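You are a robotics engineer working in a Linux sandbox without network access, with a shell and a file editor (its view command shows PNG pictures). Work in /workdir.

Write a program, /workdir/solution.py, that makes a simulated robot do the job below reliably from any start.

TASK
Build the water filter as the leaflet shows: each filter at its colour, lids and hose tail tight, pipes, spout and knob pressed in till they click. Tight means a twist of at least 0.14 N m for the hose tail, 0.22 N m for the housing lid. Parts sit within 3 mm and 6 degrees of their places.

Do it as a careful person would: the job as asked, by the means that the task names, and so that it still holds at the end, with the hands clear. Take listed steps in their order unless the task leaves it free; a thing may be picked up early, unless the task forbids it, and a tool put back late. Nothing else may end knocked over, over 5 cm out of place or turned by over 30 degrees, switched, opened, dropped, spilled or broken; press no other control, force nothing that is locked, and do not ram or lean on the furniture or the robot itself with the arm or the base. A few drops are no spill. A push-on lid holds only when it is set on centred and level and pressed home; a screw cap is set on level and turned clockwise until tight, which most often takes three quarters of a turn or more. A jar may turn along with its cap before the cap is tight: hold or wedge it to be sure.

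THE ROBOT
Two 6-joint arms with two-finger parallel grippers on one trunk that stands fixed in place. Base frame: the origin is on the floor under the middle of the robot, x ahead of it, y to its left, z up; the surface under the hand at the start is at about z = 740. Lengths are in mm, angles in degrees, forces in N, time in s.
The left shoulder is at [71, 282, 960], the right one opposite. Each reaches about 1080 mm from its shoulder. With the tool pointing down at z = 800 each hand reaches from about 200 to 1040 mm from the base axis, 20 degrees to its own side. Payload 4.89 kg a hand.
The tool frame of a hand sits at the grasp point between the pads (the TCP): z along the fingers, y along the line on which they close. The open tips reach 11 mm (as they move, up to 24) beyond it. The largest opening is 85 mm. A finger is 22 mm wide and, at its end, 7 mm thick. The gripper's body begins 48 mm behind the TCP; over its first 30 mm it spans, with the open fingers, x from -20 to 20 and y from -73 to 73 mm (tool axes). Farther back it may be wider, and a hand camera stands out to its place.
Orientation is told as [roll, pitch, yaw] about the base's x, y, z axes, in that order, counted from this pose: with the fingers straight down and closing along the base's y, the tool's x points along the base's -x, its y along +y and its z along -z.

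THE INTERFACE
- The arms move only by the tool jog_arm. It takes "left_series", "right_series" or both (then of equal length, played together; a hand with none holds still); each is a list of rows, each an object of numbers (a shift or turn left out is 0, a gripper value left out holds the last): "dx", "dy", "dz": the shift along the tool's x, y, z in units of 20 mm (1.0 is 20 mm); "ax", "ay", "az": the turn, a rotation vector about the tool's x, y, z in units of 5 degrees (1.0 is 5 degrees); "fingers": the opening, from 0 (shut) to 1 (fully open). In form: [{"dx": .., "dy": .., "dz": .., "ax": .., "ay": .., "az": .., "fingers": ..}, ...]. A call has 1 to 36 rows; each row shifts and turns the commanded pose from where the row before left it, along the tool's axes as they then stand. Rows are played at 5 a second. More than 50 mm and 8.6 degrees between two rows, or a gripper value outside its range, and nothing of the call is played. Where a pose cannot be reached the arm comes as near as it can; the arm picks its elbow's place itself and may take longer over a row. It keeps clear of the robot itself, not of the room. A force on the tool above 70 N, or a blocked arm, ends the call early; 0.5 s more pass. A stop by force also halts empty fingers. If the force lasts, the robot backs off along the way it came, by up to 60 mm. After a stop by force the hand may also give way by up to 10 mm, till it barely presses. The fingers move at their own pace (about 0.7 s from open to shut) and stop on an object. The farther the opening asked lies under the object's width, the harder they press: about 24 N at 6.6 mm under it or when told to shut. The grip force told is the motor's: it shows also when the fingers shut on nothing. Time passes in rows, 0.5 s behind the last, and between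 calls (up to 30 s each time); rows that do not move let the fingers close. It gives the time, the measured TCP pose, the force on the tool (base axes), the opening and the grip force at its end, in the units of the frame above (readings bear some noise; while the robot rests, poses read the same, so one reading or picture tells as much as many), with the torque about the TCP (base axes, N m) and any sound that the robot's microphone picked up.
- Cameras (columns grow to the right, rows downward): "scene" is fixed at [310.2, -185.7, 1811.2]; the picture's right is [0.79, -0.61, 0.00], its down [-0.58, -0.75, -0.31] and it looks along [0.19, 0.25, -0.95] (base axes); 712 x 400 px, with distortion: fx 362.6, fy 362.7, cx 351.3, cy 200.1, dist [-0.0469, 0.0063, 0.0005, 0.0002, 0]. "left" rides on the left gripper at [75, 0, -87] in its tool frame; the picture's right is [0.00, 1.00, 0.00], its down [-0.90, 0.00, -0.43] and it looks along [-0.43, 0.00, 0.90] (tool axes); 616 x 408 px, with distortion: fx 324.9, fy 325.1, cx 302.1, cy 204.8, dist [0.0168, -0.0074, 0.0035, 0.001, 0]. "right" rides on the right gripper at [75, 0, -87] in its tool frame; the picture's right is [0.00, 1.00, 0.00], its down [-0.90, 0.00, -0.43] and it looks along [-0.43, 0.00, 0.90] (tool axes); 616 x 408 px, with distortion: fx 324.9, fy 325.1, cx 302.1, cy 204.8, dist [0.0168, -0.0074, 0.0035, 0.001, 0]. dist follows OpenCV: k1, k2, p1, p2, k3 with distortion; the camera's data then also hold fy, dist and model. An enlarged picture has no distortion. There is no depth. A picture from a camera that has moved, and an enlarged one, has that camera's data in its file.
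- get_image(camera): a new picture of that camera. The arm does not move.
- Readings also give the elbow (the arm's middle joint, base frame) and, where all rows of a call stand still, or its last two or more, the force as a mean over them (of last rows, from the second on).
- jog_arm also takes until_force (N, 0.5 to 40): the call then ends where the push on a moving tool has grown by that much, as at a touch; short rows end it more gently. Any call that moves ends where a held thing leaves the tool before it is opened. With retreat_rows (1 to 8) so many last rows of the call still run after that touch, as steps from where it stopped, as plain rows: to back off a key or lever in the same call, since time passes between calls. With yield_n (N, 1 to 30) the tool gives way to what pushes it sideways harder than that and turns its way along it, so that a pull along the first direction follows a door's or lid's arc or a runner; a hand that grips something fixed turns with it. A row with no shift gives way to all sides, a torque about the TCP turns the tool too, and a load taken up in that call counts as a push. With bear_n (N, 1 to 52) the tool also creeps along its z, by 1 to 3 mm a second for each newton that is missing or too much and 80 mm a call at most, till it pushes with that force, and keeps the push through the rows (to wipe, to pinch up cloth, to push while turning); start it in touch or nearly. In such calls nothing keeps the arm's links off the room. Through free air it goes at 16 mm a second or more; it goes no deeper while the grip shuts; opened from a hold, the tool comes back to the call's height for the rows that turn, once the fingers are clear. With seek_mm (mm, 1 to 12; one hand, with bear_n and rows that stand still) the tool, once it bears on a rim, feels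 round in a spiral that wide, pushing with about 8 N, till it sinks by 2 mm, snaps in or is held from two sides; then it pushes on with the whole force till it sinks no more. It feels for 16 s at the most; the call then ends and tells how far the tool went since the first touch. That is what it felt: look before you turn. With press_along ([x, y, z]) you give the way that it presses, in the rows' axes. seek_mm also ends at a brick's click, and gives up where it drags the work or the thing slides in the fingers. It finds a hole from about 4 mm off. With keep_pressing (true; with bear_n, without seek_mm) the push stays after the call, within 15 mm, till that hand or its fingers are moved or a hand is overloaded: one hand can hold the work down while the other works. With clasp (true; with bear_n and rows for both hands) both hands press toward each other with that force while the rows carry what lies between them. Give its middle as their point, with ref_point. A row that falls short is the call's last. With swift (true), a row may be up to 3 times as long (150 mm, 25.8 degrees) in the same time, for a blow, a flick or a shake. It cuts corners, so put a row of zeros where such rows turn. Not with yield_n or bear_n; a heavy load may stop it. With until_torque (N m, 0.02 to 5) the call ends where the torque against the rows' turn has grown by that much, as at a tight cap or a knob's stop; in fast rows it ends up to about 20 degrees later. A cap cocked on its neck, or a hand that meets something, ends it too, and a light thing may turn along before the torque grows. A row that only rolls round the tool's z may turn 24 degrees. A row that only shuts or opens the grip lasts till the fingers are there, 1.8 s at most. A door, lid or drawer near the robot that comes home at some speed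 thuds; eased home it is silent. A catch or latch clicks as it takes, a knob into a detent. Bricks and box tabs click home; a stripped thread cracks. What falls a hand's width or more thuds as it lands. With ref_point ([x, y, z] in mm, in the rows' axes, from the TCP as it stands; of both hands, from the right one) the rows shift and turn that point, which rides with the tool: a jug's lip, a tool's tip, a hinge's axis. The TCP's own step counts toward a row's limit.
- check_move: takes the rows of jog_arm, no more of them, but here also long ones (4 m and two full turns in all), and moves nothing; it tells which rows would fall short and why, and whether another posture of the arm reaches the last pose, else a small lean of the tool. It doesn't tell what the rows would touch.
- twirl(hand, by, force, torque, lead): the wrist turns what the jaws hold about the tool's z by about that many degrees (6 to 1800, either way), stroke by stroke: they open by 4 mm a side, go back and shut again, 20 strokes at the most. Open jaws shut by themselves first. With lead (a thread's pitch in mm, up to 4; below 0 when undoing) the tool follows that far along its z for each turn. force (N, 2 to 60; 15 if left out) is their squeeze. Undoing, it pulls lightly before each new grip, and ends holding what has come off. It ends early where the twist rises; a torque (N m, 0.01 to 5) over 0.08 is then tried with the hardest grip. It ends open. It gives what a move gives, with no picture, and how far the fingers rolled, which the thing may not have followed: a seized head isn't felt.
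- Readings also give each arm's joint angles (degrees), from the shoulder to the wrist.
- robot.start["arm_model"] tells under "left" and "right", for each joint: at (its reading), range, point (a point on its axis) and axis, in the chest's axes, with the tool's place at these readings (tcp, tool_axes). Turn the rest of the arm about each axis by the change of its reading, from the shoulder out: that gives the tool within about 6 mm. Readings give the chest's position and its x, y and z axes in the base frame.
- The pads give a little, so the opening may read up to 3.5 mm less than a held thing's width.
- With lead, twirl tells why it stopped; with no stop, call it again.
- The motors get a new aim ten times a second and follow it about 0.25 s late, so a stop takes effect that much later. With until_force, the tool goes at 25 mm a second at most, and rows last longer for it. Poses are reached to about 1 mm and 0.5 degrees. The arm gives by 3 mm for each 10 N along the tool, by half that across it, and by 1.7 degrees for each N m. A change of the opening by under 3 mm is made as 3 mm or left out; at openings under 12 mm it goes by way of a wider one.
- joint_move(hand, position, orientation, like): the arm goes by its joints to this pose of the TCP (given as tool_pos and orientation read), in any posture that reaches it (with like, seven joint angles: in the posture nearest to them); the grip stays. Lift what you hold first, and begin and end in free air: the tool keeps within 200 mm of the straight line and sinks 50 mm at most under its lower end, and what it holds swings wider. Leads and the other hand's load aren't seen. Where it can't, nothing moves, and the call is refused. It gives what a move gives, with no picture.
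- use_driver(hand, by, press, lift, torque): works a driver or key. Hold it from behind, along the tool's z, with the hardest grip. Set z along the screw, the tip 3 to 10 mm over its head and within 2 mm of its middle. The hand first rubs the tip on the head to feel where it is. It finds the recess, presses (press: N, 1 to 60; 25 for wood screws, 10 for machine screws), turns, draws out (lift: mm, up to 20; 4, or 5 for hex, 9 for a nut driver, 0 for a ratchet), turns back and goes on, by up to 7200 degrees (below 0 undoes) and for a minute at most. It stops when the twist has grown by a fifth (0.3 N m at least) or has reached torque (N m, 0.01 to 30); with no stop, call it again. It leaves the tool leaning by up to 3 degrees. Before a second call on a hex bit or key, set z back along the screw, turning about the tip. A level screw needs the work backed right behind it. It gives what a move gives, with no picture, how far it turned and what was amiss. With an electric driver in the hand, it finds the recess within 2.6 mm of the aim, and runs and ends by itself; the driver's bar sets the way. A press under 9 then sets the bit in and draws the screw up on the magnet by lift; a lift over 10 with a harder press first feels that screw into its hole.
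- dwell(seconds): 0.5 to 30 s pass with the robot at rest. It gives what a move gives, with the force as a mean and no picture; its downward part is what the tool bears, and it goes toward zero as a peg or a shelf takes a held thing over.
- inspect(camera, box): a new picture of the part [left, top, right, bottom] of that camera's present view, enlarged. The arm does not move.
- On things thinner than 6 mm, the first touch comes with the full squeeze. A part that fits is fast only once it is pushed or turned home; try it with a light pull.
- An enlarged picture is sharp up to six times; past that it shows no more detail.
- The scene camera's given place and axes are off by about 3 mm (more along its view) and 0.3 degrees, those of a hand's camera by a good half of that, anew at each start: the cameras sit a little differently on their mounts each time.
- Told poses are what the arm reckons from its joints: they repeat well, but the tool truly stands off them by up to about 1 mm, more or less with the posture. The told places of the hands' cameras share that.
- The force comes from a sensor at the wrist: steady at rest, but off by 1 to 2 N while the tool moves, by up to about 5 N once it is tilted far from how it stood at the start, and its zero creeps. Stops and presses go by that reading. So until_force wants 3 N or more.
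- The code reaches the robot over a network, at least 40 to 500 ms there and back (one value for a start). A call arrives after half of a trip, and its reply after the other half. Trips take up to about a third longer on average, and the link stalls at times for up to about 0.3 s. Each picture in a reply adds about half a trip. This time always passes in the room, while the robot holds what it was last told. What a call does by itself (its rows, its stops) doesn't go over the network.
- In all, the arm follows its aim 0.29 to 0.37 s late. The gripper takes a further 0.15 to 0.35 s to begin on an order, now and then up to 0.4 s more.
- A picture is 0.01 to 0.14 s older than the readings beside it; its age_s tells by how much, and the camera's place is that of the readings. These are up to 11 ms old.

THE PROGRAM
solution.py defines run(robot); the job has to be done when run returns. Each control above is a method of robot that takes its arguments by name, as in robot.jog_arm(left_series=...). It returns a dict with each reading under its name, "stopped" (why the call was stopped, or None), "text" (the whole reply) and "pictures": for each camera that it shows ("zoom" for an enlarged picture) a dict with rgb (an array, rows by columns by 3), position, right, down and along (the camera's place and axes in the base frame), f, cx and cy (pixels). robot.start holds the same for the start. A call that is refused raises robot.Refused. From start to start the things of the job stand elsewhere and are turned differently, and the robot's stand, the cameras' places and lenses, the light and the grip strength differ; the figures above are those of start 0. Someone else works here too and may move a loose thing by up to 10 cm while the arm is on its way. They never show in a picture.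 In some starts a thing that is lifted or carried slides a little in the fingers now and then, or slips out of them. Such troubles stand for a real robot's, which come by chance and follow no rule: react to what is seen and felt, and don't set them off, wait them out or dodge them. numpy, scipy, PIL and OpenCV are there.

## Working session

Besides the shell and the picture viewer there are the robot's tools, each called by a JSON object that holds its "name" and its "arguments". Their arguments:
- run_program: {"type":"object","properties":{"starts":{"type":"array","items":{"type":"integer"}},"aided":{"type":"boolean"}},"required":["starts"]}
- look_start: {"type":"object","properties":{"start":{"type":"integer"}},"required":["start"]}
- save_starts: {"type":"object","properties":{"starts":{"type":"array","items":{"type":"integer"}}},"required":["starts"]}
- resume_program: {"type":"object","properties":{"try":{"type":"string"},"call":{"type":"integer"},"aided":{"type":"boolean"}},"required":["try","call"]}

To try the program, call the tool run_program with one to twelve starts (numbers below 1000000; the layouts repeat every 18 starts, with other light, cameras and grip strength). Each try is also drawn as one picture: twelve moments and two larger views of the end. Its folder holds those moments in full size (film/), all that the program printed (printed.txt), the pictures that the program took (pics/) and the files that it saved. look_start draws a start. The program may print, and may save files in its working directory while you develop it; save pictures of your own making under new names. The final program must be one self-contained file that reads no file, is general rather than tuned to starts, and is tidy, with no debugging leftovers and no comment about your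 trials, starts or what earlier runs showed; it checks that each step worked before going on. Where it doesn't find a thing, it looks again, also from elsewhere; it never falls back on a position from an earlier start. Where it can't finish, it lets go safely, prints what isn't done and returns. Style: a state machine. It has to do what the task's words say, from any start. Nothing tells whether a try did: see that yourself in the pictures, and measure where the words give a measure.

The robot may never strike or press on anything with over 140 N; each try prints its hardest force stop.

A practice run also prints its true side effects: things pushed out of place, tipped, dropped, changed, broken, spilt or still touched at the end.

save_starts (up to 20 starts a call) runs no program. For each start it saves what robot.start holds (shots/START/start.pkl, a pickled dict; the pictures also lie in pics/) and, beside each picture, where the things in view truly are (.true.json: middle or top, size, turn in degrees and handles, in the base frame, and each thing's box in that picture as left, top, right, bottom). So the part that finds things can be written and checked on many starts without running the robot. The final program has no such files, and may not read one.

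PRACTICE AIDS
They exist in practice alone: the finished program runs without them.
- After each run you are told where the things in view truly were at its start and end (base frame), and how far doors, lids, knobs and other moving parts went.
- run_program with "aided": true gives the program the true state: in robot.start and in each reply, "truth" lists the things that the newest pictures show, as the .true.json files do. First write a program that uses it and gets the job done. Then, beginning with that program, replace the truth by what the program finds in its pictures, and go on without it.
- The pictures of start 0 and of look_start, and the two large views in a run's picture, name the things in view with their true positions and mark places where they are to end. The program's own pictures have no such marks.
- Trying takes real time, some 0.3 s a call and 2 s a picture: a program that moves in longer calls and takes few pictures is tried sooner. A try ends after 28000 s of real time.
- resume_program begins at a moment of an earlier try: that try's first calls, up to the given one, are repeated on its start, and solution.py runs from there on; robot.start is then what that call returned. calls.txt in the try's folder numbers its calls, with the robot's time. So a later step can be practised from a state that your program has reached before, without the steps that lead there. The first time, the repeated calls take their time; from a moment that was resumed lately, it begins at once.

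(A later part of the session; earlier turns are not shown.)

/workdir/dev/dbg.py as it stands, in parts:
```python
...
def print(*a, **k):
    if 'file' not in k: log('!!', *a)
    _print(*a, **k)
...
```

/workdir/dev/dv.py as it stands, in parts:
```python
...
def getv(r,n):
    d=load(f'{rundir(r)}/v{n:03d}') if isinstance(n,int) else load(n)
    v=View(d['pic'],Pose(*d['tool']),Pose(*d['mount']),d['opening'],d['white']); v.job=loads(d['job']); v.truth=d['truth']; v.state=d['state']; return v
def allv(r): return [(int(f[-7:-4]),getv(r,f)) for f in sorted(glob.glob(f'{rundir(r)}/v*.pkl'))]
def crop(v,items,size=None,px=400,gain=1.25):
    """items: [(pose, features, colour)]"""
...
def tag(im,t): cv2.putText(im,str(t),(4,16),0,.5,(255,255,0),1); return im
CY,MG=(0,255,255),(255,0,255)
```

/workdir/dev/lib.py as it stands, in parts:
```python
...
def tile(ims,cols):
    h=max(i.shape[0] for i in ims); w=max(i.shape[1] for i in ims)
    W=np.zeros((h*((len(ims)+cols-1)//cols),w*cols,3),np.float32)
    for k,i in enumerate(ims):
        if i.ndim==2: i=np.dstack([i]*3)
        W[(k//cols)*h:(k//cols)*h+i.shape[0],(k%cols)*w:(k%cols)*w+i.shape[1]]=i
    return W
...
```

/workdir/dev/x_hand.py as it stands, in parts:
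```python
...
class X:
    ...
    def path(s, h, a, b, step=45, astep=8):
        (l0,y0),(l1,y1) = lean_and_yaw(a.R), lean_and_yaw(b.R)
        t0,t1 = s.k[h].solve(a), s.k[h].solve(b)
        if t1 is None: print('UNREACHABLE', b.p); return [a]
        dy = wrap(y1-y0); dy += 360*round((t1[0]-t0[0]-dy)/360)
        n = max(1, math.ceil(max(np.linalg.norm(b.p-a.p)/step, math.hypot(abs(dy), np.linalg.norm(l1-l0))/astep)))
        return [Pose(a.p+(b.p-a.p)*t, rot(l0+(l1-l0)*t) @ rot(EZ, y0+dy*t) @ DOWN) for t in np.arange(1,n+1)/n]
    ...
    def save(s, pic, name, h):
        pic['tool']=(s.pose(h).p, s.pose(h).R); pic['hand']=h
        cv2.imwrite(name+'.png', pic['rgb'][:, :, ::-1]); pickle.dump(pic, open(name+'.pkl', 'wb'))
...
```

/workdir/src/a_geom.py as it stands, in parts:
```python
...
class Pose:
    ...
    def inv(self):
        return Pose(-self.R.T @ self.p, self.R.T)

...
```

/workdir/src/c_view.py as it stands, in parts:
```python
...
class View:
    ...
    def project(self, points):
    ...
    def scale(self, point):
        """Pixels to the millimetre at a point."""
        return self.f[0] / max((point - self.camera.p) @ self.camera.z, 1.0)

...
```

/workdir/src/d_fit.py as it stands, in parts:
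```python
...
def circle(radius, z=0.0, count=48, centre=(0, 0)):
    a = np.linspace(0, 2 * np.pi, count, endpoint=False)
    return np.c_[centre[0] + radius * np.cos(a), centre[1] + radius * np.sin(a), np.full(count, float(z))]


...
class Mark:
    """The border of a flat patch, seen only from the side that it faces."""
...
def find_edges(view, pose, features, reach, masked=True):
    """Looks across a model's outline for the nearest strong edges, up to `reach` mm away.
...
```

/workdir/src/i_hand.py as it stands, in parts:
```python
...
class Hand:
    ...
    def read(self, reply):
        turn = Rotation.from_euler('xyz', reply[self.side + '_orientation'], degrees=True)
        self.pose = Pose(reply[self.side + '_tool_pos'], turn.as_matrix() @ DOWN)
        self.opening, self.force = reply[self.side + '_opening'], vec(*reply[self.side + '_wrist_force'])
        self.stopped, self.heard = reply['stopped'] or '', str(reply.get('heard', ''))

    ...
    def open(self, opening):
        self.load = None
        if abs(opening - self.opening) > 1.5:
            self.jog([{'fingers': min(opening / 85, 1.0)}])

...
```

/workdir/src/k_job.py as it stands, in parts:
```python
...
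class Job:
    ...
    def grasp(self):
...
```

```bash
cd /workdir; cat dev/dbg.py dev/mk.sh dev/dv.py dev/sum.py dev/t6.py dev/t9.py dev/t3.py; ls runs dev
```

```text
# ================= development wrapper
import pickle, os, base64, io, traceback
LOG = open('log.txt', 'w')
def log(*a): print(*a, file=LOG, flush=True)
r1 = lambda v: np.round(np.array(v, float), 1).tolist()
KINDS = {k.name: k for k in (*FILTERS, LID, KNOB, TAIL, SEAL, CUP, HOUSING, PIPE, SPOUT)}
TN = {'housing': 'filter housing', 'lid': 'housing lid', 'knob': 'flow knob', 'seal': 'housing seal'}
class Proxy:
    def __init__(s, robot, n=0): s.r, s.start, s.Refused, s.n, s.truth, s.job = robot, robot.start, robot.Refused, n, [], None
    def __getattr__(s, name):
        def call(**kw):
            try: rep = getattr(s.r, name)(**kw)
            except s.Refused as e: log('  REFUSED', name, e); raise
            s.n += 1
            if rep.get('truth'): s.truth = rep['truth']
            if name in ('get_image', 'inspect'):
                h = [h for h in s.job.hands if h.side == kw['camera']][0]
                pic = list(rep['pictures'].values())[0]
                pickle.dump(dict(pic=pic, tool=(h.pose.p, h.pose.R), mount=(h.mount.p, h.mount.R), white=h.white, opening=h.opening, truth=rep.get('truth'),
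                                 job=dumps(s.job), state=s.job.now), open(f'v{s.n:03d}.pkl', 'wb'))
                log(f'  {s.n} {name} {h.side}')
            elif 'left_tool_pos' in rep:
                h = kw.get('hand') or ('left' if 'left_series' in kw else 'right')
                o = {k: v for k, v in kw.items() if 'series' not in k and k != 'hand'}
                ex = {k: v for k, v in rep.items() if not k.startswith(('left', 'right', 'chest')) and k not in ('text', 'time', 'pictures', 'truth', 'stopped')}
                log(f"  {s.n} t{rep['time']} {h[0]} {name if name != 'jog_arm' else len(kw[h + '_series'])} {o or ''}", rep[h + '_tool_pos'], rep[h + '_orientation'], 'F', rep[h + '_wrist_force'], 'M', rep[h + '_moment'],
                    'op', rep[h + '_opening'], rep[h + '_finger_force'] or '', (rep['stopped'] or '').replace('the force on the tool changed by as much as was asked', 'TOUCH').split('; the commanded')[0].replace('stopped in ', '').replace(f' ({h} hand)', ''), ex or '')
            return rep
        return call
class Pk(pickle.Pickler):
    def persistent_id(s, o):
        if isinstance(o, Kind): return ('kind', o.name)
        if isinstance(o, Proxy): return ('robot', 0)
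        if isinstance(o, type) and o.__name__ in ('Pose', 'Hand', 'Job', 'Bench', 'Part', 'Step', 'Move', 'Kinematics'): return ('class', o.__name__)
def dumps(o):
    f = io.BytesIO(); Pk(f, 2).dump(o); return f.getvalue()
def loads(b, robot=None):
    class Up(pickle.Unpickler):
        def persistent_load(s, k): return KINDS[k[1]] if k[0] == 'kind' else robot if k[0] == 'robot' else globals()[k[1]]
    return Up(io.BytesIO(b)).load()
def versus(job, part):
    tt = [t for t in job.robot.truth if t['name'] == TN.get(part.kind.name, part.kind.name)]
    if not tt: return ''
    t = min(tt, key=lambda t: np.linalg.norm(part.middle - t['centre']))
    return f"err {r1(part.middle - t['centre'])} tilt {part.pose.tilt:.1f}/{t.get('tilt')}"
def spy(name, after):
    f = getattr(Job, name, None)
    if f:
        def g(self, *a, **k):
            before = (self.hand.load, self.bench.base); r = f(self, *a, **k); log('   ', name, *after(self, r, *before)); return r
        g.__name__ = name; setattr(Job, name, g)
def rel(a, b): d = b.inv() * a; return f'{r1(d.p)} {r1(rotvec(d.R))}'
spy('gauge', lambda j, r, load, base: (np.round(r, 2), 'vs nominal', rel(j.hand.load.pose, j.move.grasp.inv()), versus(j, j.hand.held)))
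spy('find_seat', lambda j, r, load, base: (np.round(r, 2), rel(j.bench.base, base), r1(j.bench.base.p), round(j.bench.base.yaw, 2)))
_sight = sight
def sight(view, base, part, *a):
    pose, score = _sight(view, base, part, *a); log(f'    sight {score:.2f}', rel(pose, part.pose), versus(JOB, Part(part.kind, pose))); return pose, score
_advance = Job.advance
def advance(self, state):
    self.now = state.__name__; m = self.move
    extra = ''
    if self.now == 'approach': extra = f'{m.part.kind.name} {m.hand.side} spin {m.spin} lean {m.lean} cost {m.cost:.1f} drop {m.drop} {"seat" if m.step else "aside"} from {r1(m.part.middle)} to {r1(m.goal.p)}'
    if self.hand.load and m: extra = f'gap {self.gap():.1f} off {r1((self.hand.held.pose.p - m.goal.p)[:2])}'
    log(f'[{self.robot.n}] {self.now.upper()} {extra}')
    pickle.dump((self.robot.n, self.now, dumps(self)), open(f's{self.robot.n:03d}_{self.now}.pkl', 'wb'))
    nxt = _advance(self, state)
    if self.now == 'survey':
        log('    base', r1(self.bench.base.p), round(self.bench.base.yaw, 2), [(p.kind.name[:4], *np.round(self.bench.base.inv()(p.middle)[:2]).astype(int).tolist(), round(p.pose.tilt)) for p in self.bench.loose])
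    if self.now == 'check' and getattr(self, 'found', None):
        log(f'    check {self.found[1]:.2f}', r1(self.found[0].p - m.goal.p), round(self.found[0].tilt, 1), versus(self, Part(m.part.kind, self.found[0])), '| goal', versus(self, Part(m.part.kind, m.goal)))
    if self.now == 'find_base' and ONLY is not None: self.bench.steps = [s for k, s in enumerate(self.bench.steps) if k in ONLY]
    if STOP and STOP(self, nxt): return None
    return nxt
Job.advance = advance
_print = print
def print(*a, **k):
    if 'file' not in k: log('!!', *a)
    _print(*a, **k)
ONLY = RESUME = STOP = None
def run(robot):
    global JOB
    if RESUME:
        n, now, b = pickle.loads(base64.b64decode(RESUME)); proxy = Proxy(robot, n); JOB = proxy.job = loads(b, proxy)
        state = getattr(JOB, now)
        while state: state = JOB.advance(state)
    else:
        proxy = Proxy(robot); JOB = proxy.job = Job(proxy); JOB.run()
#!/bin/bash
# usage: mk.sh [python snippet] [resume pkl]
cd /workdir; cat src/*.py dev/dbg.py > solution.py; echo "$1" >> solution.py
if [ -n "$2" ]; then echo "RESUME='$(base64 -w0 $2)'" >> solution.py; fi
python3 -c "import ast;ast.parse(open('solution.py').read())"
exec(open('/workdir/dev/lib.py').read())
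import io,time
KINDS = {k.name: k for k in (*FILTERS, LID, KNOB, TAIL, SEAL, CUP, HOUSING, PIPE, SPOUT)}
TN = {'housing': 'filter housing', 'lid': 'housing lid', 'knob': 'flow knob', 'seal': 'housing seal'}
def loads(b, robot=None):
    class Up(pickle.Unpickler):
        def persistent_load(s, k): return KINDS[k[1]] if k[0] == 'kind' else robot if k[0] == 'robot' else globals()[k[1]]
    return Up(io.BytesIO(b)).load()
def rundir(r): return glob.glob(f'/workdir/runs/{r}*')[0]
def getv(r,n):
    d=load(f'{rundir(r)}/v{n:03d}') if isinstance(n,int) else load(n)
    v=View(d['pic'],Pose(*d['tool']),Pose(*d['mount']),d['opening'],d['white']); v.job=loads(d['job']); v.truth=d['truth']; v.state=d['state']; return v
def allv(r): return [(int(f[-7:-4]),getv(r,f)) for f in sorted(glob.glob(f'{rundir(r)}/v*.pkl'))]
def crop(v,items,size=None,px=400,gain=1.25):
    """items: [(pose, features, colour)]"""
    pts=np.vstack([v.project(p(f.edges(p.inv()(v.camera.p))[0])) for p,fs,c in items[:1] for f in fs])
    c=(pts.min(0)+pts.max(0))/2; half=size/2 if size else np.ptp(pts,axis=0).max()*0.62+6; k=px/2/half
    M=np.array([[k,0,px/2-k*c[0]],[0,k,px/2-k*c[1]]]); im=cv2.warpAffine(v.rgb,M,(px,px),flags=cv2.INTER_CUBIC)*gain
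    for p,fs,col in items:
        if col is None: continue
        for f in fs:
            q=f.edges(p.inv()(v.camera.p))[0]
            if len(q):
                for u in v.project(p(q))@M[:,:2].T+M[:,2]:
                    x,y=int(round(u[0])),int(round(u[1]))
                    if 0<=x<px-1 and 0<=y<px-1: im[y:y+2,x:x+2]=col
    return np.ascontiguousarray(im[::-1,::-1])
def tag(im,t): cv2.putText(im,str(t),(4,16),0,.5,(255,255,0),1); return im
CY,MG=(0,255,255),(255,0,255)
import sys,glob,re
# one line per move
for d in sorted(glob.glob(f'/workdir/runs/{sys.argv[1]}*')):
    print('==',d[-12:]); line=''
    for l in open(d+'/log.txt'):
        l=l.rstrip()
        if 'APPROACH' in l:
            print(line) if line else 0
            m=re.match(r'(\[\d+\]) APPROACH (.*) (left|right) spin (\S+) lean (\S+) cost (\S+) drop \S+ (\S+)',l); line=f"{m[1]} {m[2][:4]} {m[3][0]}{m[5]}{'~' if m[7]=='aside' else ''}"
        elif l.startswith('!!'): line+=' '+l[:60]
        elif l.startswith('    sight'): line+=' S'+l.split()[1]
        elif l.startswith('    gauge'):
            m=re.match(r'\s+gauge (\S+) vs nominal \[(.*?)\] \[(.*?)\]',l); a=m[2].split(', '); b=m[3].split(', '); line+=f' G{m[1]}({a[0]},{a[2]},{b[1]})'
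        elif l.startswith('    find_seat'): line+=' B'+l.split()[1]
        elif re.match(r'\[\d+\] (PRESS|SCREW|RELEASE) gap',l): line+=' '+l.split()[1][0]+l.split()[3]
        elif 'seek_mm' in l: line+=' SEEK'
        elif l.startswith('    check'):
            m=re.match(r'\s+check (\S+) \[(.*?)\] (\S+)',l); line+=f" C{m[1]}({m[2].replace(' ','')},t{m[3]})"
        if "'heard'" in l: line+=' <'+re.search(r"'heard': ([^}]*)",l)[1][:30]+'>'
    print(line)
exec(open('/workdir/dev/dv.py').read())
# usage: t6.py run px cols n n n...   (nominal pose cyan, current estimate magenta)
ims=[]; run=sys.argv[1]; px=int(sys.argv[2]); cols=int(sys.argv[3])
for n in sys.argv[4:]:
    if '_' in n: run=n; continue
    raw=n.endswith('r'); n=int(n.rstrip('r'))
    n=min(k for k in (int(f[-7:-4]) for f in glob.glob(rundir(run)+'/v*.pkl')) if k>=n)
    v=getv(run,n); j=v.job; m=j.move; k=m.part.kind
    p=v.tool*m.grasp.inv() if j.hand.load else m.goal if v.state not in ('approach','grasp') else m.part.pose
    ims.append(tag(crop(v,[(p,k.outline,None if raw else CY)],px=px,gain=1.1),f'{n} {v.state}'))
save(tile(ims,cols))
exec(open('/workdir/dev/dv.py').read())
ims=[]
for r in sorted(glob.glob(f'/workdir/runs/{sys.argv[1]}*')):
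    for n,v in allv(os.path.basename(r)):
        m=v.job.move
        if v.state=='check' and m.part.kind is SEAL:
            best=[]
            for d in [None]+list(range(0,360,60)):
                p=m.goal if d is None else Pose(m.goal.p+EZ*7,rot(bearing(d),15)@m.goal.R)
                best.append(fit([v],SEAL.outline,p,(1,1,3,6,6,0),(4,3,2,1.5,1)))
            p,s=max(best,key=lambda b:b[1]); hi=-p.z*(1,1,0)
            t=min([t for t in v.truth if t['name']=='housing seal'],key=lambda t:np.linalg.norm(m.goal.p-t['centre']))
            print(r[-8:],n,f'share {s:.2f} level {best[0][1]:.2f}',(v.tool.R.T@(p.p-m.goal.p)).round(1),f'tilt {p.tilt:.0f} high side (tool) {heading(v.tool.R.T@hi):.0f}', 'held at y',m.grasp.inv().p[1].round(), t['centre'],t['tilt'])
            ims.append(tag(crop(v,[(p,SEAL.outline,None)],px=260),n))
save(tile(ims,5))
exec(open('/workdir/dev/ds.py').read().rsplit("if __name__",1)[0])
class Rb: start=pickle.load(open('/workdir/shots/0/start.pkl','rb'))
def getloose(d):
    V,B,T,r=getds(d); f=d+'/loose.pk'; KS=FILTERS+[LID,KNOB,TAIL,SEAL,CUP,HOUSING]
    if not os.path.exists(f):
        fixed=[B(label(y,-2)) for y in STATIONS]+[B(drum((7,0),(7,13),centre=c)) for c in (STUD,SHAFT)]
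        vs=[v.without(fixed) for v in V.values()]; F=[]
        for i,k in enumerate(KS):
            for p,s in spot(vs,B,k,3 if k in (LID,SEAL,HOUSING) else 1):
                F.append((i,p.p,p.R)); vs=[v.without([p(b) for b in k.bodies]) for v in vs]
        pickle.dump(F,open(f,'wb'))
    L=[Part(KS[i],Pose(p,R)) for i,p,R in pickle.load(open(f,'rb'))]
    L+=[Part(SPOUT if i==3 else PIPE,B*Pose((*h,-21))) for i,h in enumerate(RACK_HOLES)]
    return B,L
def simulate(B,L,tag=''):
    hands=[Hand(Rb,'left'),Hand(Rb,'right')]
    for h in hands: h.pose=h.home
    b=Bench(hands); b.base=B; b.loose=L; b.steps=leaflet_steps(FILTERS); out=[]; t0=time.time()
    for st in b.steps:
        for n in range(6):
            t=time.time(); m=b.next_move(st)
            if not m: out.append(f'NONE[{st.kind.name}]'); break
            h=m.hand
            for o in hands:
                if o is not h and o.pose is not o.home:
                    if not o.route(b.room(o),o.pose,o.home,60): out.append('NOPARK')
                    o.pose=o.home
            if not h.route(b.room(h),h.pose,(m.part.pose*m.grasp).backed(STANDOFF),m.opening): out.append('NOWAY')
            h.pose=(m.goal.raised(m.drop)*m.grasp).backed(STANDOFF)
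            out.append(f"{'' if m.step else '~'}{m.part.kind.name.split()[0][:4]}:{h.side[0]}{m.lean if m.lean else ''}"+(f"c{m.cost:.0f}" if m.cost>6 else '')+(f"T{m.goal.tilt:.0f}" if m.goal.tilt>5 else '')+(f"({time.time()-t:.0f}s)" if time.time()-t>3 else ''))
            if m.step: b.loose.remove(m.part); break
            m.part.pose=m.goal
        st.done=True
    print(tag,B.p[:2].round(),f'{time.time()-t0:.0f}s',*out,flush=True)
if __name__=='__main__':
    for d in RUNS:
        if len(sys.argv)>1 and not any(d.endswith('start'+a) for a in sys.argv[1:]): continue
        simulate(*getloose(d),d[-8:])
dev:
all0.png
all1.png
base.py
c1.py
cal0.json
dbg.py
ds.py
dv.py
e1.py
e2.py
e3.py
k.py
lay.py
lib.py
m1.py
m2.py
m3.py
m4.py
m5.py
m6.py
m7.py
m8.py
mk.sh
mont.py
s1.py
s2.py
s3.py
s4.py
s5.py
s6.py
sum.py
t1.py
t2.py
t3.py
t4.py
t5.py
t6.py
t7.py
t8.py
t9.py
v.png
v1.png
x_hand.py
x_ops.py

runs:
002_start0
003_start0
004_start0
005_start0
006_start0
007_start0
008_start0
009_start0
010_start0
010_start18
010_start36
011_start19
012_start116
012_start135
012_start155
012_start175
012_start196
012_start20
012_start39
012_start58
012_start77
012_start96
013_start201
013_start216
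013_start218
014_start216
015_start201
015_start218
015_start223
```

```bash
cd /workdir; python3 dev/sum.py 015 | grep -E "==|link|spou|seal"; ls runs/015_start201 | grep -v -E "^[sv][0-9]" ; cat dev/lib.py
```

```text
== 015_start201
[203] seal r0 S1.43 G1.0(-0.8,0.7,-0.2) G1.0(-0.9,0.8,-0.3) B0.99 R25.5 C0.70(-0.4,0.1,9.2,t2.0)
[219] seal r0 S1.43 G0.99(-0.9,1.0,0.2) G1.0(-1.1,1.2,1.0) B1.0 R26.0 C0.66(-0.2,-0.8,-0.1,t0.9)
[234] seal r0 S1.42 G0.99(-1.1,0.8,-0.2) G0.99(-1.3,0.8,-0.0) B1.0 R26.2 C0.58(-0.1,-0.2,8.4,t1.5)
[301] link r-20 S0.59 !! The link pipe is not where it was; looking again.
[321] link r-20 S0.62 !! The link pipe is not where it was; looking again.
[341] link r-20 S0.65 !! The link pipe is not where it was; looking again.
[361] link r-20 S0.63 !! The link pipe is not where it was; looking again.
[381] link r-20 S0.69 !! The link pipe is not where it was; looking again.
[401] link r-20 S0.69 !! The link pipe is not where it was; looking again.
[421] link r-20 S0.66 !! The link pipe is not where it was; looking again.
[441] link r-20 S0.57 !! The link pipe is not where it was; looking again.
[461] link r-20 S0.69 !! The link pipe is not where it was; looking again.
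[481] link r-20 S0.64 !! The link pipe is not where it was; looking again.
[501] link r-20 S0.94 G0.54(4.9,0.3,-1.9) G0.5(11.3,0.6,-4.3) B1.0 G0.51(13.5,1.6,-5.2) B0.99 P15.5 R15.3 C0.44(-0.2,-0.2,-2.0,t3.4)
[519] link r-20 S0.80 G0.48(4.6,0.3,-1.8) G0.47(9.9,0.9,-3.8) B0.95 G0.52(14.4,1.5,-5.5) B0.93 G0.52(14.1,1.5,-5.4) B0.96 P14.9 R14.9 C0.50(-0.1,-0.2,-2.1,t3.2)
[538] link r-20 S0.78 G0.44(3.3,0.1,-1.3) G0.44(2.5,-0.2,-0.9) B0.96 P1.6 <'snap', 'stopped in row 10 (ri> R0.2 C0.36(0.0,0.0,-0.6,t0.6)
[554] spou r-35 S0.96 G0.57(-0.7,-1.6,0.6) G0.53(1.9,-2.0,-0.1) B0.95 G0.6(-4.1,-2.8,2.0) B0.96 G0.46(-21.4,-3.0,7.8) B0.92 P-2.9 R-14.4 C0.28(-0.0,0.0,-2.8,t1.6)
== 015_start218
[218] seal l0 S1.43 G0.99(-0.2,2.2,0.1) G0.98(-0.2,2.1,-0.0) B1.0 R25.2 C0.49(0.1,-0.0,7.7,t0.9)
[234] seal l0 S1.42 G0.99(-0.3,0.3,-0.3) G0.98(-0.6,0.7,0.9) B0.99 R26.1 C0.66(0.1,-0.1,8.3,t1.6)
[249] seal r0 S1.42 G0.97(-0.6,0.6,-0.5) G0.99(-0.8,0.7,0.2) B0.98 R26.0 C0.48(0.1,0.1,8.7,t0.7)
[349] link r-20 S0.90 G0.55(2.5,0.4,-1.0) !! Trouble: the right hand finds no clear way.
[375] link r-20 S0.68 !! The link pipe is not where it was; looking again.
[393] link r-20 S0.81 G0.25(0.0,0.0,0.0) G0.26(0.0,0.0,0.0) B0.87 G0.24(0.0,0.0,0.0) B0.86 P2.3 <'snap', 'stopped in row 8 (rig> R1.2 C0.33(0.0,-0.0,-0.3,t0.4)
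[411] link r-20 S0.86 G0.58(3.0,-0.3,-1.1) G0.44(9.1,0.0,-3.4) B0.91 G0.5(14.1,1.0,-5.4) B0.85 G0.52(17.0,1.6,-6.5) B0.91 P14.5 R14.2 C0.71(-0.1,-0.5,-2.0,t3.1)
[430] link r-20 S0.77 G0.49(2.8,0.3,-1.1) G0.37(2.8,0.3,-1.1) B0.92 P13.0 R13.2 C0.74(-0.2,0.3,-3.9,t2.4)
[446] spou r-35 S1.01 G0.66(-3.8,1.5,1.1) G0.57(-8.6,0.3,2.8) B0.92 G0.59(-4.8,0.3,1.6) B0.93 G0.56(-1.5,0.8,0.6) B0.97 P14.6 R14.7 C0.28(0.2,0.0,9.1,t0.9)
== 015_start223
[191] seal l0 S1.43 G0.99(-0.5,1.4,-0.8) G1.0(-0.6,1.4,-0.8) B1.0 R24.9 C0.55(0.1,0.2,7.2,t0.9)
[207] seal l0 S1.43 G0.99(-0.6,0.9,-0.4) G0.97(-0.9,1.3,0.9) B0.99 R25.8 C0.46(0.2,-0.0,6.5,t0.7)
[222] seal l0 S1.43 G0.99(-0.5,0.5,-0.4) G0.95(-0.7,0.7,-0.2) B0.96 R26.3 C0.67(0.1,-0.0,7.4,t1.1)
[291] link r-20 S0.85 G0.58(3.9,0.2,-1.5) G0.4(9.0,1.6,-3.6) B0.88 G0.47(9.6,6.0,-4.2) B0.86 G0.46(10.9,6.8,-4.8) B0.88 P21.5 R21.4 C0.16(-0.0,-0.0,-0.3,t0.7)
[311] link r-20 S0.91 G0.52(2.7,0.0,-1.0) G0.47(9.1,1.4,-3.6) B0.84 G0.55(10.5,5.5,-4.4) B0.84 G0.56(13.1,6.4,-5.6) B0.85 P20.8 R20.6 C0.17(-0.0,-0.0,-0.1,t0.7)
[330] link r-20 S0.90 G0.52(2.3,-0.9,-0.8) G0.42(-0.3,-0.9,0.2) B0.99 P1.8 <'snap', 'stopped in row 7 (rig> R0.6 C0.39(0.0,-0.0,-0.9,t0.5)
[347] spou r-35 S0.74 G0.57(-4.7,0.4,1.4) G0.56(-1.9,0.5,0.6) B0.98 G0.61(-7.8,-0.8,2.6) B0.96 G0.57(-3.2,-0.8,1.2) B0.98 P14.0 R14.0 C0.29(0.0,0.0,0.5,t1.1)
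calls.txt
film
film.png
log.txt
pics
printed.txt
solution.py
import pickle,glob,sys,os,json
for f in sorted(glob.glob('/workdir/src/*.py')): exec(compile(open(f).read(),f,'exec'))
np.set_printoptions(suppress=True,linewidth=200)
def load(p): return pickle.load(open(p if p.endswith('.pkl') else p+'.pkl','rb'))
def save(img,name='v'): cv2.imwrite(f'/workdir/dev/{name}.png', np.clip(img,0,255).astype(np.uint8)[:,:,::-1] if img.ndim==3 else np.clip(img,0,255).astype(np.uint8))
def tile(ims,cols):
    h=max(i.shape[0] for i in ims); w=max(i.shape[1] for i in ims)
    W=np.zeros((h*((len(ims)+cols-1)//cols),w*cols,3),np.float32)
    for k,i in enumerate(ims):
        if i.ndim==2: i=np.dstack([i]*3)
        W[(k//cols)*h:(k//cols)*h+i.shape[0],(k%cols)*w:(k%cols)*w+i.shape[1]]=i
    return W
def ortho(v,z,x0,x1,y0,y1,res):
    X,Y=np.meshgrid(np.arange(x1,x0,-res),np.arange(y1,y0,-res),indexing='ij')
    uv=v.project(np.dstack([X,Y,np.full_like(X,z)]))
    return sample(v.rgb,uv)*v.inside(uv)[...,None]
def dots(im,uv,col=(0,255,255),k=1):
    for u in (uv+.5)*k-.5:
        if 0<=u[0]<im.shape[1]-1 and 0<=u[1]<im.shape[0]-1: im[int(round(u[1])),int(round(u[0]))]=col
def overlay(v,pose,features,im=None,col=(0,255,255),k=1):
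    if im is None: im=cv2.resize(v.rgb,None,fx=k,fy=k,interpolation=cv2.INTER_CUBIC)*1.3
    for f in features:
        p=f.edges(pose.inv()(v.camera.p))[0]
        if len(p): dots(im,v.project(pose(p)),col,k)
    return im
def topose(s,h): return Pose(s[h+'_tool_pos'], Rotation.from_euler('xyz', s[h+'_orientation'], degrees=True).as_matrix() @ DOWN)
```

```bash
cd /workdir; grep -n "APPROACH link" runs/015_start223/log.txt; awk '/APPROACH link/{f=1} f' runs/015_start223/log.txt | cut -c1-230 | head -90
```

```text
514:[291] APPROACH link pipe right spin 0 lean -20 cost 5.3 drop 0.0 seat from [660.1, -220.0, 832.7] to [676.5, 104.4, 758.0]
552:[311] APPROACH link pipe right spin 0 lean -20 cost 5.3 drop 0.0 seat from [660.3, -266.2, 832.6] to [677.7, 20.7, 758.1]
589:[330] APPROACH link pipe right spin 0 lean -20 cost 16.3 drop 0.0 seat from [660.2, -312.2, 832.6] to [677.0, -65.5, 758.2]
[291] APPROACH link pipe right spin 0 lean -20 cost 5.3 drop 0.0 seat from [660.1, -220.0, 832.7] to [676.5, 104.4, 758.0]
  292 t790.9 r 1  [635.2, -66.8, 954.3] [1.0, 1.7, 9.8] F [-0.1, 1.9, -0.8] M [-0.26, 0.0, 0.0] op 21.4 0.1  
  293 t792.8 r 6  [644.9, -220.0, 986.4] [-0.3, -20.6, 0.7] F [-0.2, 2.1, -0.2] M [-0.25, -0.04, -0.09] op 21.4 0.1  
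  294 get_image right
    sight 0.85 [-0.0, -0.1, -0.0] [0.1, -0.0, 0.7] err [-0.9, 0.5, -2.3] tilt 0.7/1
[294] GRASP 
  295 t793.9 r 1  [649.7, -219.7, 972.2] [0.1, -20.9, 1.1] F [-0.8, 1.3, -0.1] M [-0.16, -0.11, -0.07] op 21.4 0.1  
  296 t797.1 r 12 {'until_force': 6} [669.0, -221.1, 920.1] [-0.3, -20.5, 1.2] F [-0.7, 1.9, -0.3] M [-0.23, -0.12, -0.07] op 21.4   
  297 t798.6 r 1  [669.1, -221.1, 920.0] [-0.4, -20.5, 1.2] F [-0.7, 1.5, -0.4] M [-0.21, -0.13, -0.05] op 7.9 36.8  
  298 t800.5 r 6  [668.9, -221.2, 971.9] [-0.4, -20.4, 1.2] F [-0.8, 1.8, -0.6] M [-0.22, -0.14, -0.1] op 7.9 36.8  
[298] CARRY gap 46.8 off [6.8, -326.4]
  299 get_image right
    gauge 0.58 vs nominal [3.9, 0.8, 0.2] [0.3, -1.5, -0.0] err [0.2, -0.5, -3.3] tilt 1.9/1
  300 t805.5 r 20  [663.7, 103.9, 952.8] [0.3, -18.7, 0.1] F [-0.5, 1.7, 0.4] M [-0.22, -0.03, -0.05] op 7.9 36.5  
[300] AIM gap 27.5 off [0.6, 1.2]
  301 get_image right
    gauge 0.4 vs nominal [9.0, 0.8, 1.6] [0.3, -3.6, 0.0] err [2.6, -0.3, -2.7] tilt 2.3/1
    find_seat 0.88 [1.0, 1.4, 0.0] [0.0, 0.0, -0.1] [630.6, 20.8, 774.0] -0.03
  302 t806.7 r 1  [665.7, 105.9, 949.8] [-0.7, -16.5, -0.1] F [-0.9, 2.4, 0.0] M [-0.3, -0.11, -0.07] op 7.9 36.5  
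  303 get_image right
    gauge 0.47 vs nominal [9.6, 0.9, 6.0] [0.3, -4.2, 0.0] err [2.3, 0.5, 1.7] tilt 0.7/3
    find_seat 0.86 [0.6, -0.2, 0.0] [0.0, 0.0, 0.1] [631.2, 20.6, 774.1] 0.03
  304 t807.9 r 1  [667.4, 105.7, 945.5] [-0.2, -15.9, 0.3] F [-0.3, 1.7, 0.3] M [-0.22, -0.03, -0.06] op 7.9 36.9  
  305 get_image right
    gauge 0.46 vs nominal [10.9, 0.7, 6.8] [0.3, -4.8, -0.0] err [2.7, -0.2, 2.0] tilt 0.7/4
    find_seat 0.88 [-0.5, 0.1, 0.0] [0.0, 0.0, 0.0] [630.7, 20.7, 774.1] 0.05
  306 t809.1 r 1  [667.6, 105.8, 944.4] [-0.3, -15.2, 0.3] F [-0.5, 2.0, -0.5] M [-0.25, -0.06, -0.05] op 7.9 36.5  
[306] LOWER gap 24.4 off [0.7, 0.1]
  307 t810.6 r 11 {'until_force': 5} [666.8, 106.2, 941.4] [-0.3, -15.3, 0.3] F [0.0, 1.9, 0.8] M [-0.27, -0.11, -0.05] op 7.9 36.6 row 4: TOUCH {'stopped in row 4 (right hand)': "the force on the tool changed by as much as was as
[307] PRESS gap 21.5 off [0.2, 0.5]
  308 t813.1 r 24 {'until_force': 20} [667.0, 106.4, 941.4] [-0.1, -15.2, -0.2] F [0.0, 1.5, 1.4] M [-0.12, -0.15, -0.04] op 7.9 36.8 row 9: TOUCH {'stopped in row 9 (right hand)': "the force on the tool changed by as much as was 
[308] RELEASE gap 21.4 off [0.1, 1.1]
  309 t814.5 r 1  [667.0, 106.4, 941.4] [-0.1, -15.2, -0.2] F [-0.7, 1.1, 0.4] M [-0.14, -0.08, -0.03] op 21.4 0.1  
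  310 t816.2 r 5  [648.3, 105.9, 1008.4] [-0.1, -15.2, -0.2] F [-0.5, 1.4, -0.5] M [-0.19, -0.1, -0.05] op 21.4 0.1  
[310] CHECK 
  311 get_image right
    check 0.16 [-0.0, -0.0, -0.3] 0.7 err [48.7, -65.5, 62.1] tilt 0.7/104 | goal err [49.2, -66.3, 62.6] tilt 0.0/104
[311] PLAN 
[311] APPROACH link pipe right spin 0 lean -20 cost 5.3 drop 0.0 seat from [660.3, -266.2, 832.6] to [677.7, 20.7, 758.1]
  312 t819.5 r 11  [645.6, -265.6, 987.3] [-0.1, -20.6, -0.1] F [-0.5, 1.4, -0.3] M [-0.16, -0.09, -0.07] op 21.4 0.2  
  313 get_image right
    sight 0.91 [-0.0, 0.0, -0.0] [0.1, -0.0, 1.0] err [-0.7, 0.3, -2.4] tilt 0.7/1
[313] GRASP 
  314 t820.7 r 1  [649.9, -266.4, 971.7] [-0.2, -20.6, 0.6] F [-1.5, 1.4, 0.1] M [-0.19, -0.19, -0.04] op 21.4 0.1  
  315 t823.6 r 11 {'until_force': 6} [669.3, -266.8, 920.1] [0.3, -20.8, 0.9] F [-0.4, 1.6, 0.0] M [-0.21, -0.06, -0.07] op 21.4 0.1  
  316 t824.9 r 1  [669.3, -266.8, 920.1] [0.3, -20.8, 0.9] F [-0.3, 1.2, 0.1] M [-0.17, -0.09, -0.06] op 7.9 36.9  
  317 t826.9 r 6  [669.2, -266.5, 971.9] [0.3, -20.8, 0.9] F [0.0, 1.1, -0.2] M [-0.13, -0.01, -0.04] op 7.9 36.9  
[317] CARRY gap 46.8 off [7.1, -286.1]
  318 get_image right
    gauge 0.52 vs nominal [2.7, -0.8, 0.0] [-0.3, -1.0, 0.1] err [0.6, 0.3, -3.3] tilt 1.8/1
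  319 t831.7 r 19  [665.2, 20.4, 950.4] [0.3, -19.1, 0.0] F [-1.0, 1.5, 0.5] M [-0.21, -0.11, -0.05] op 7.9 37.1  
[319] AIM gap 24.9 off [0.9, -0.3]
  320 get_image right
    gauge 0.47 vs nominal [9.1, -1.0, 1.4] [-0.3, -3.6, 0.2] err [2.8, 0.2, -3.4] tilt 2.7/1
    find_seat 0.84 [-0.4, -1.4, 0.0] [0.0, 0.0, -0.0] [630.4, 19.2, 774.1] 0.0
  321 t832.9 r 1  [665.2, 19.5, 950.5] [0.4, -16.5, -0.5] F [-0.2, 1.6, 0.1] M [-0.21, -0.01, -0.04] op 7.9 36.7  
  322 get_image right
    gauge 0.55 vs nominal [10.5, -0.8, 5.5] [-0.3, -4.4, 0.2] err [3.3, 0.6, 0.8] tilt 1.0/3
    find_seat 0.84 [-0.0, 0.3, 0.0] [0.0, 0.0, 0.0] [630.4, 19.5, 774.2] 0.02
  323 t834.0 r 1  [666.0, 19.4, 946.4] [0.2, -15.3, -0.5] F [-0.5, 2.2, -0.6] M [-0.27, -0.09, -0.05] op 7.9 36.9  
  324 get_image right
    gauge 0.56 vs nominal [13.1, -0.9, 6.4] [-0.3, -5.6, 0.2] err [4.5, 0.2, 1.1] tilt 0.9/5
    find_seat 0.85 [-0.3, 0.0, 0.0] [0.0, 0.0, -0.1] [630.1, 19.5, 774.2] -0.06
  325 t835.2 r 1  [666.6, 19.2, 945.3] [0.1, -14.6, 0.1] F [-0.2, 1.5, -0.2] M [-0.2, -0.02, -0.03] op 7.9 36.7  
[325] LOWER gap 24.5 off [0.7, -0.9]
  326 t836.8 r 12 {'until_force': 5} [666.6, 19.4, 941.6] [0.1, -14.6, 0.0] F [-0.7, 1.2, 1.1] M [-0.15, -0.08, -0.03] op 7.9 36.8 row 5: TOUCH {'stopped in row 5 (right hand)': "the force on the tool changed by as much as was ask
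[326] PRESS gap 20.8 off [0.7, -0.7]
  327 t839.4 r 24 {'until_force': 20} [667.0, 20.1, 941.4] [0.4, -14.6, -0.6] F [-0.2, 1.8, 1.6] M [-0.25, -0.06, -0.07] op 7.9 37.1 row 10: TOUCH {'stopped in row 10 (right hand)': "the force on the tool changed by as much as was
[327] RELEASE gap 20.6 off [1.1, 0.7]
  328 t840.7 r 1  [666.3, 19.2, 941.1] [0.4, -14.6, -0.6] F [-0.1, 2.4, 0.1] M [-0.33, -0.02, -0.09] op 21.4 0.1  
  329 t842.5 r 5  [649.2, 19.0, 1009.0] [0.4, -14.6, -0.5] F [-0.4, 1.8, -1.2] M [-0.23, -0.09, -0.06] op 21.4 0.1  
[329] CHECK 
  330 get_image right
    check 0.17 [-0.0, -0.0, -0.1] 0.7 err [30.3, -62.4, 59.5] tilt 0.7/90 | goal err [30.6, -61.5, 59.7] tilt 0.0/90
[330] PLAN 
[330] APPROACH link pipe right spin 0 lean -20 cost 16.3 drop 0.0 seat from [660.2, -312.2, 832.6] to [677.0, -65.5, 758.2]
  331 t844.3 r 1  [649.3, 18.9, 1008.9] [0.4, -14.6, -0.6] F [-0.2, 1.6, -1.1] M [-0.22, -0.05, -0.04] op 14.9 0.1  
  332 t847.1 r 10  [645.5, -312.1, 986.3] [0.0, -20.5, 0.2] F [0.1, 1.9, -0.1] M [-0.26, 0.02, -0.07] op 14.9 0.2  
  333 get_image right
    sight 0.90 [-0.0, -0.0, -0.0] [0.0, 0.0, 1.1] err [37.2, -394.7, 54.6] tilt 0.7/90
[333] GRASP 
  334 t848.2 r 1  [649.6, -312.4, 971.5] [0.0, -20.5, 0.7] F [-0.7, 1.4, -0.9] M [-0.18, -0.12, -0.04] op 14.9 0.1  
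  335 t851.2 r 11 {'until_force': 6} [669.2, -311.9, 920.5] [0.0, -21.1, 1.2] F [-0.2, 1.8, -0.8] M [-0.23, -0.08, -0.07] op 14.9   
  336 t852.7 r 1  [669.1, -311.9, 920.5] [0.0, -21.2, 1.2] F [0.0, 2.0, -0.6] M [-0.27, -0.08, -0.09] op 7.9 37.0  
  337 t854.6 r 6  [669.2, -312.3, 971.9] [0.0, -21.1, 1.2] F [-0.4, 1.6, 0.2] M [-0.21, -0.04, -0.06] op 7.9 36.4  
[337] CARRY gap 46.8 off [8.7, -246.4]
  338 get_image right
    gauge 0.52 vs nominal [2.3, -1.0, -0.9] [-0.3, -0.8, 0.1] err [38.0, -395.0, 104.9] tilt 1.9/90
  339 t859.2 r 18  [664.9, -65.8, 951.2] [0.5, -19.2, -0.3] F [-1.2, 1.4, 0.2] M [-0.17, -0.15, -0.05] op 7.9 36.9  
[339] AIM gap 24.7 off [1.2, 0.1]
```

```bash
cd /workdir; cat > dev/p1.py <<'E'
exec(open('/workdir/dev/dv.py').read())
ims=[]
for n in (294,299,301,339+1):
    v=getv('015_start223',n); j=v.job; m=j.move
    p=v.tool*m.grasp.inv() if j.hand.load else m.part.pose
    im=cv2.resize(v.rgb,None,fx=1.3,fy=1.3,interpolation=cv2.INTER_CUBIC)*1.1
    ims.append(tag(np.ascontiguousarray(im[::-1,::-1]),n))
save(tile(ims,2))
E
python3 dev/p1.py
```

```text
(no output)
```

View /workdir/dev/v.png

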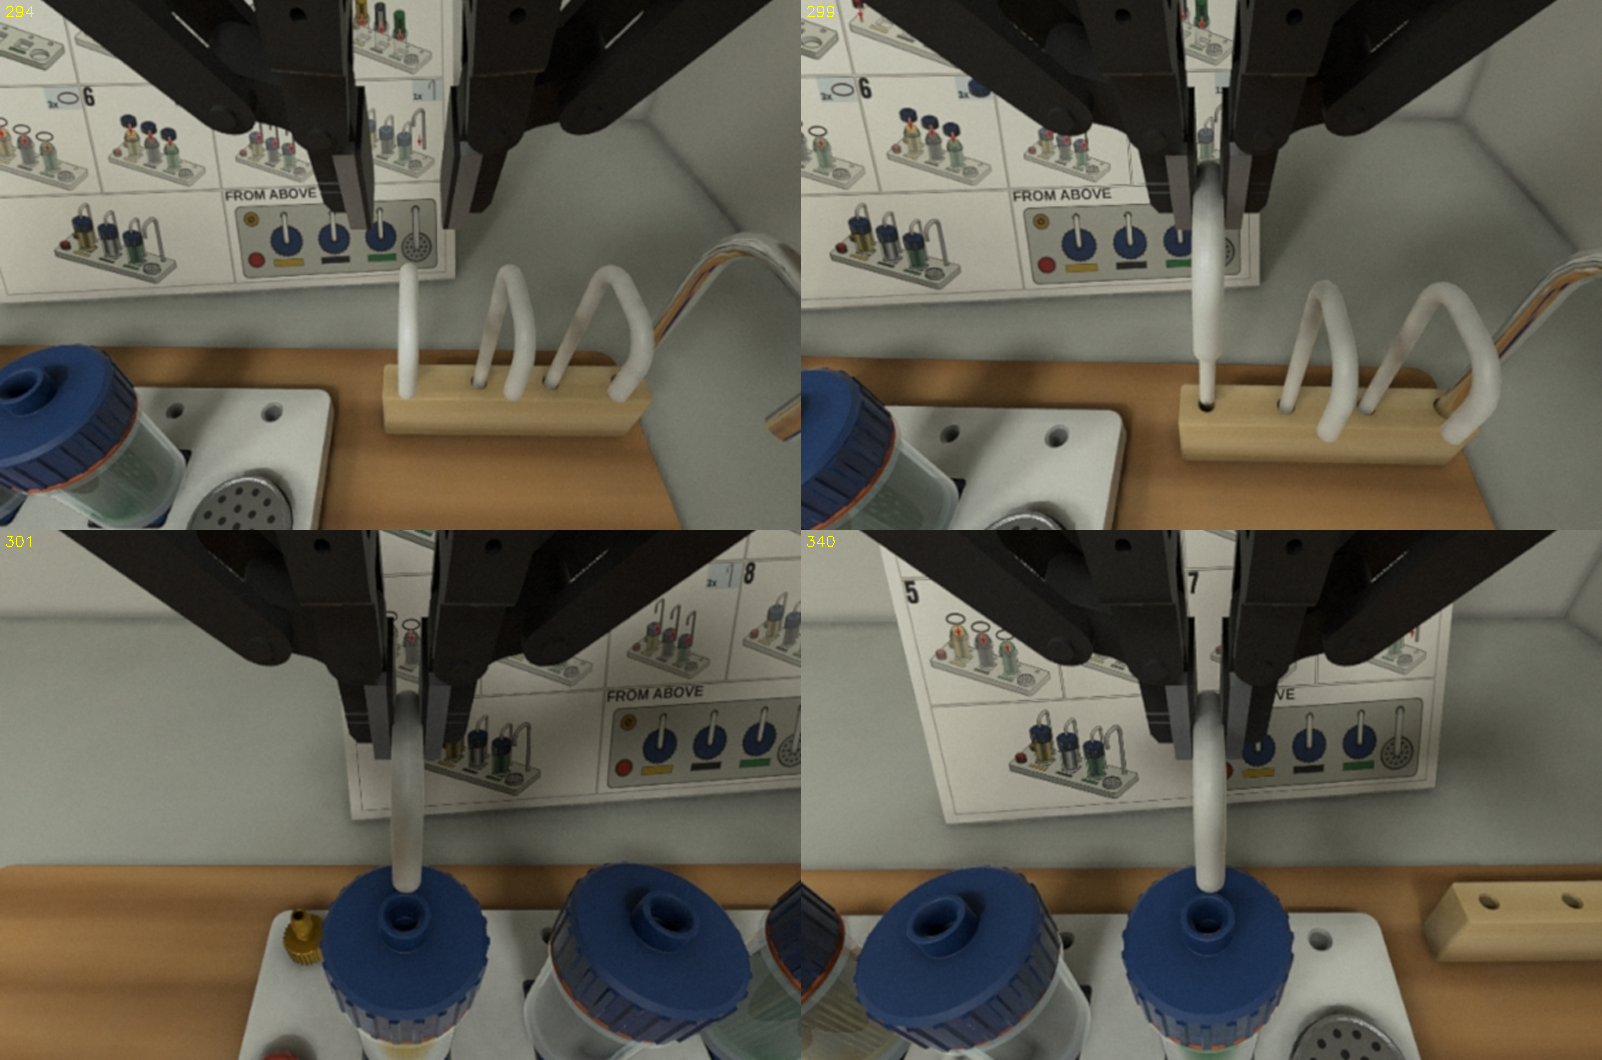

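```bash
cd /workdir; cat > dev/p2.py <<'E'
exec(open('/workdir/dev/dv.py').read())
ims=[]
for r in sorted(glob.glob(f'/workdir/runs/{sys.argv[1]}*')):
    for n,v in allv(os.path.basename(r)):
        m=v.job.move
        if v.state==sys.argv[2] and m.part.kind.name==sys.argv[3]:
            k=m.part.kind; p=v.tool*m.grasp.inv()
            out=[]
            for e in k.outline[1:3]:
                pts,px,nm,c=find_edges(v,p,[e],3)
                d=((px-v.project(p(pts)))*nm).sum(1)/v.scale(p(pts.mean(0))); mid=abs(pts[:,1])<2.5
                out.append((np.median(d[mid]).round(2),np.median(c[mid]).round(2)))
                ims.append(tag(crop(v,[(p,[e],CY)],size=40,px=200,gain=1.1),n))
            top=Mark(None,circle(4,centre=(0,0))+(-9,0,156))
            ims.append(crop(v,[(p,[top],None),(p,k.outline[:1],CY)],size=60,px=200,gain=1.3))
            print(r[-8:],n,out)
save(tile(ims[:27],9))
E
python3 dev/p2.py 015 carry "link pipe"
```

```text
start201 509 [(np.float64(-2.16), np.float64(0.4)), (np.float64(0.42), np.float64(0.1))]
start201 526 [(np.float64(-1.6), np.float64(0.27)), (np.float64(0.4), np.float64(0.17))]
start201 546 [(np.float64(-3.25), np.float64(1.43)), (np.float64(0.74), np.float64(0.11))]
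start218 357 [(np.float64(-1.85), np.float64(1.12)), (np.float64(0.38), np.float64(0.09))]
start218 401 [(np.float64(-0.74), np.float64(0.74)), (np.float64(0.76), np.float64(0.05))]
start218 418 [(np.float64(-2.58), np.float64(1.04)), (np.float64(-0.09), np.float64(0.05))]
start218 438 [(np.float64(-1.48), np.float64(1.12)), (np.float64(0.39), np.float64(0.07))]
start223 299 [(np.float64(-3.46), np.float64(0.99)), (np.float64(0.76), np.float64(0.06))]
start223 318 [(np.float64(-1.47), np.float64(1.06)), (np.float64(0.87), np.float64(0.14))]
start223 338 [(np.float64(-1.84), np.float64(1.24)), (np.float64(0.75), np.float64(0.13))]
```

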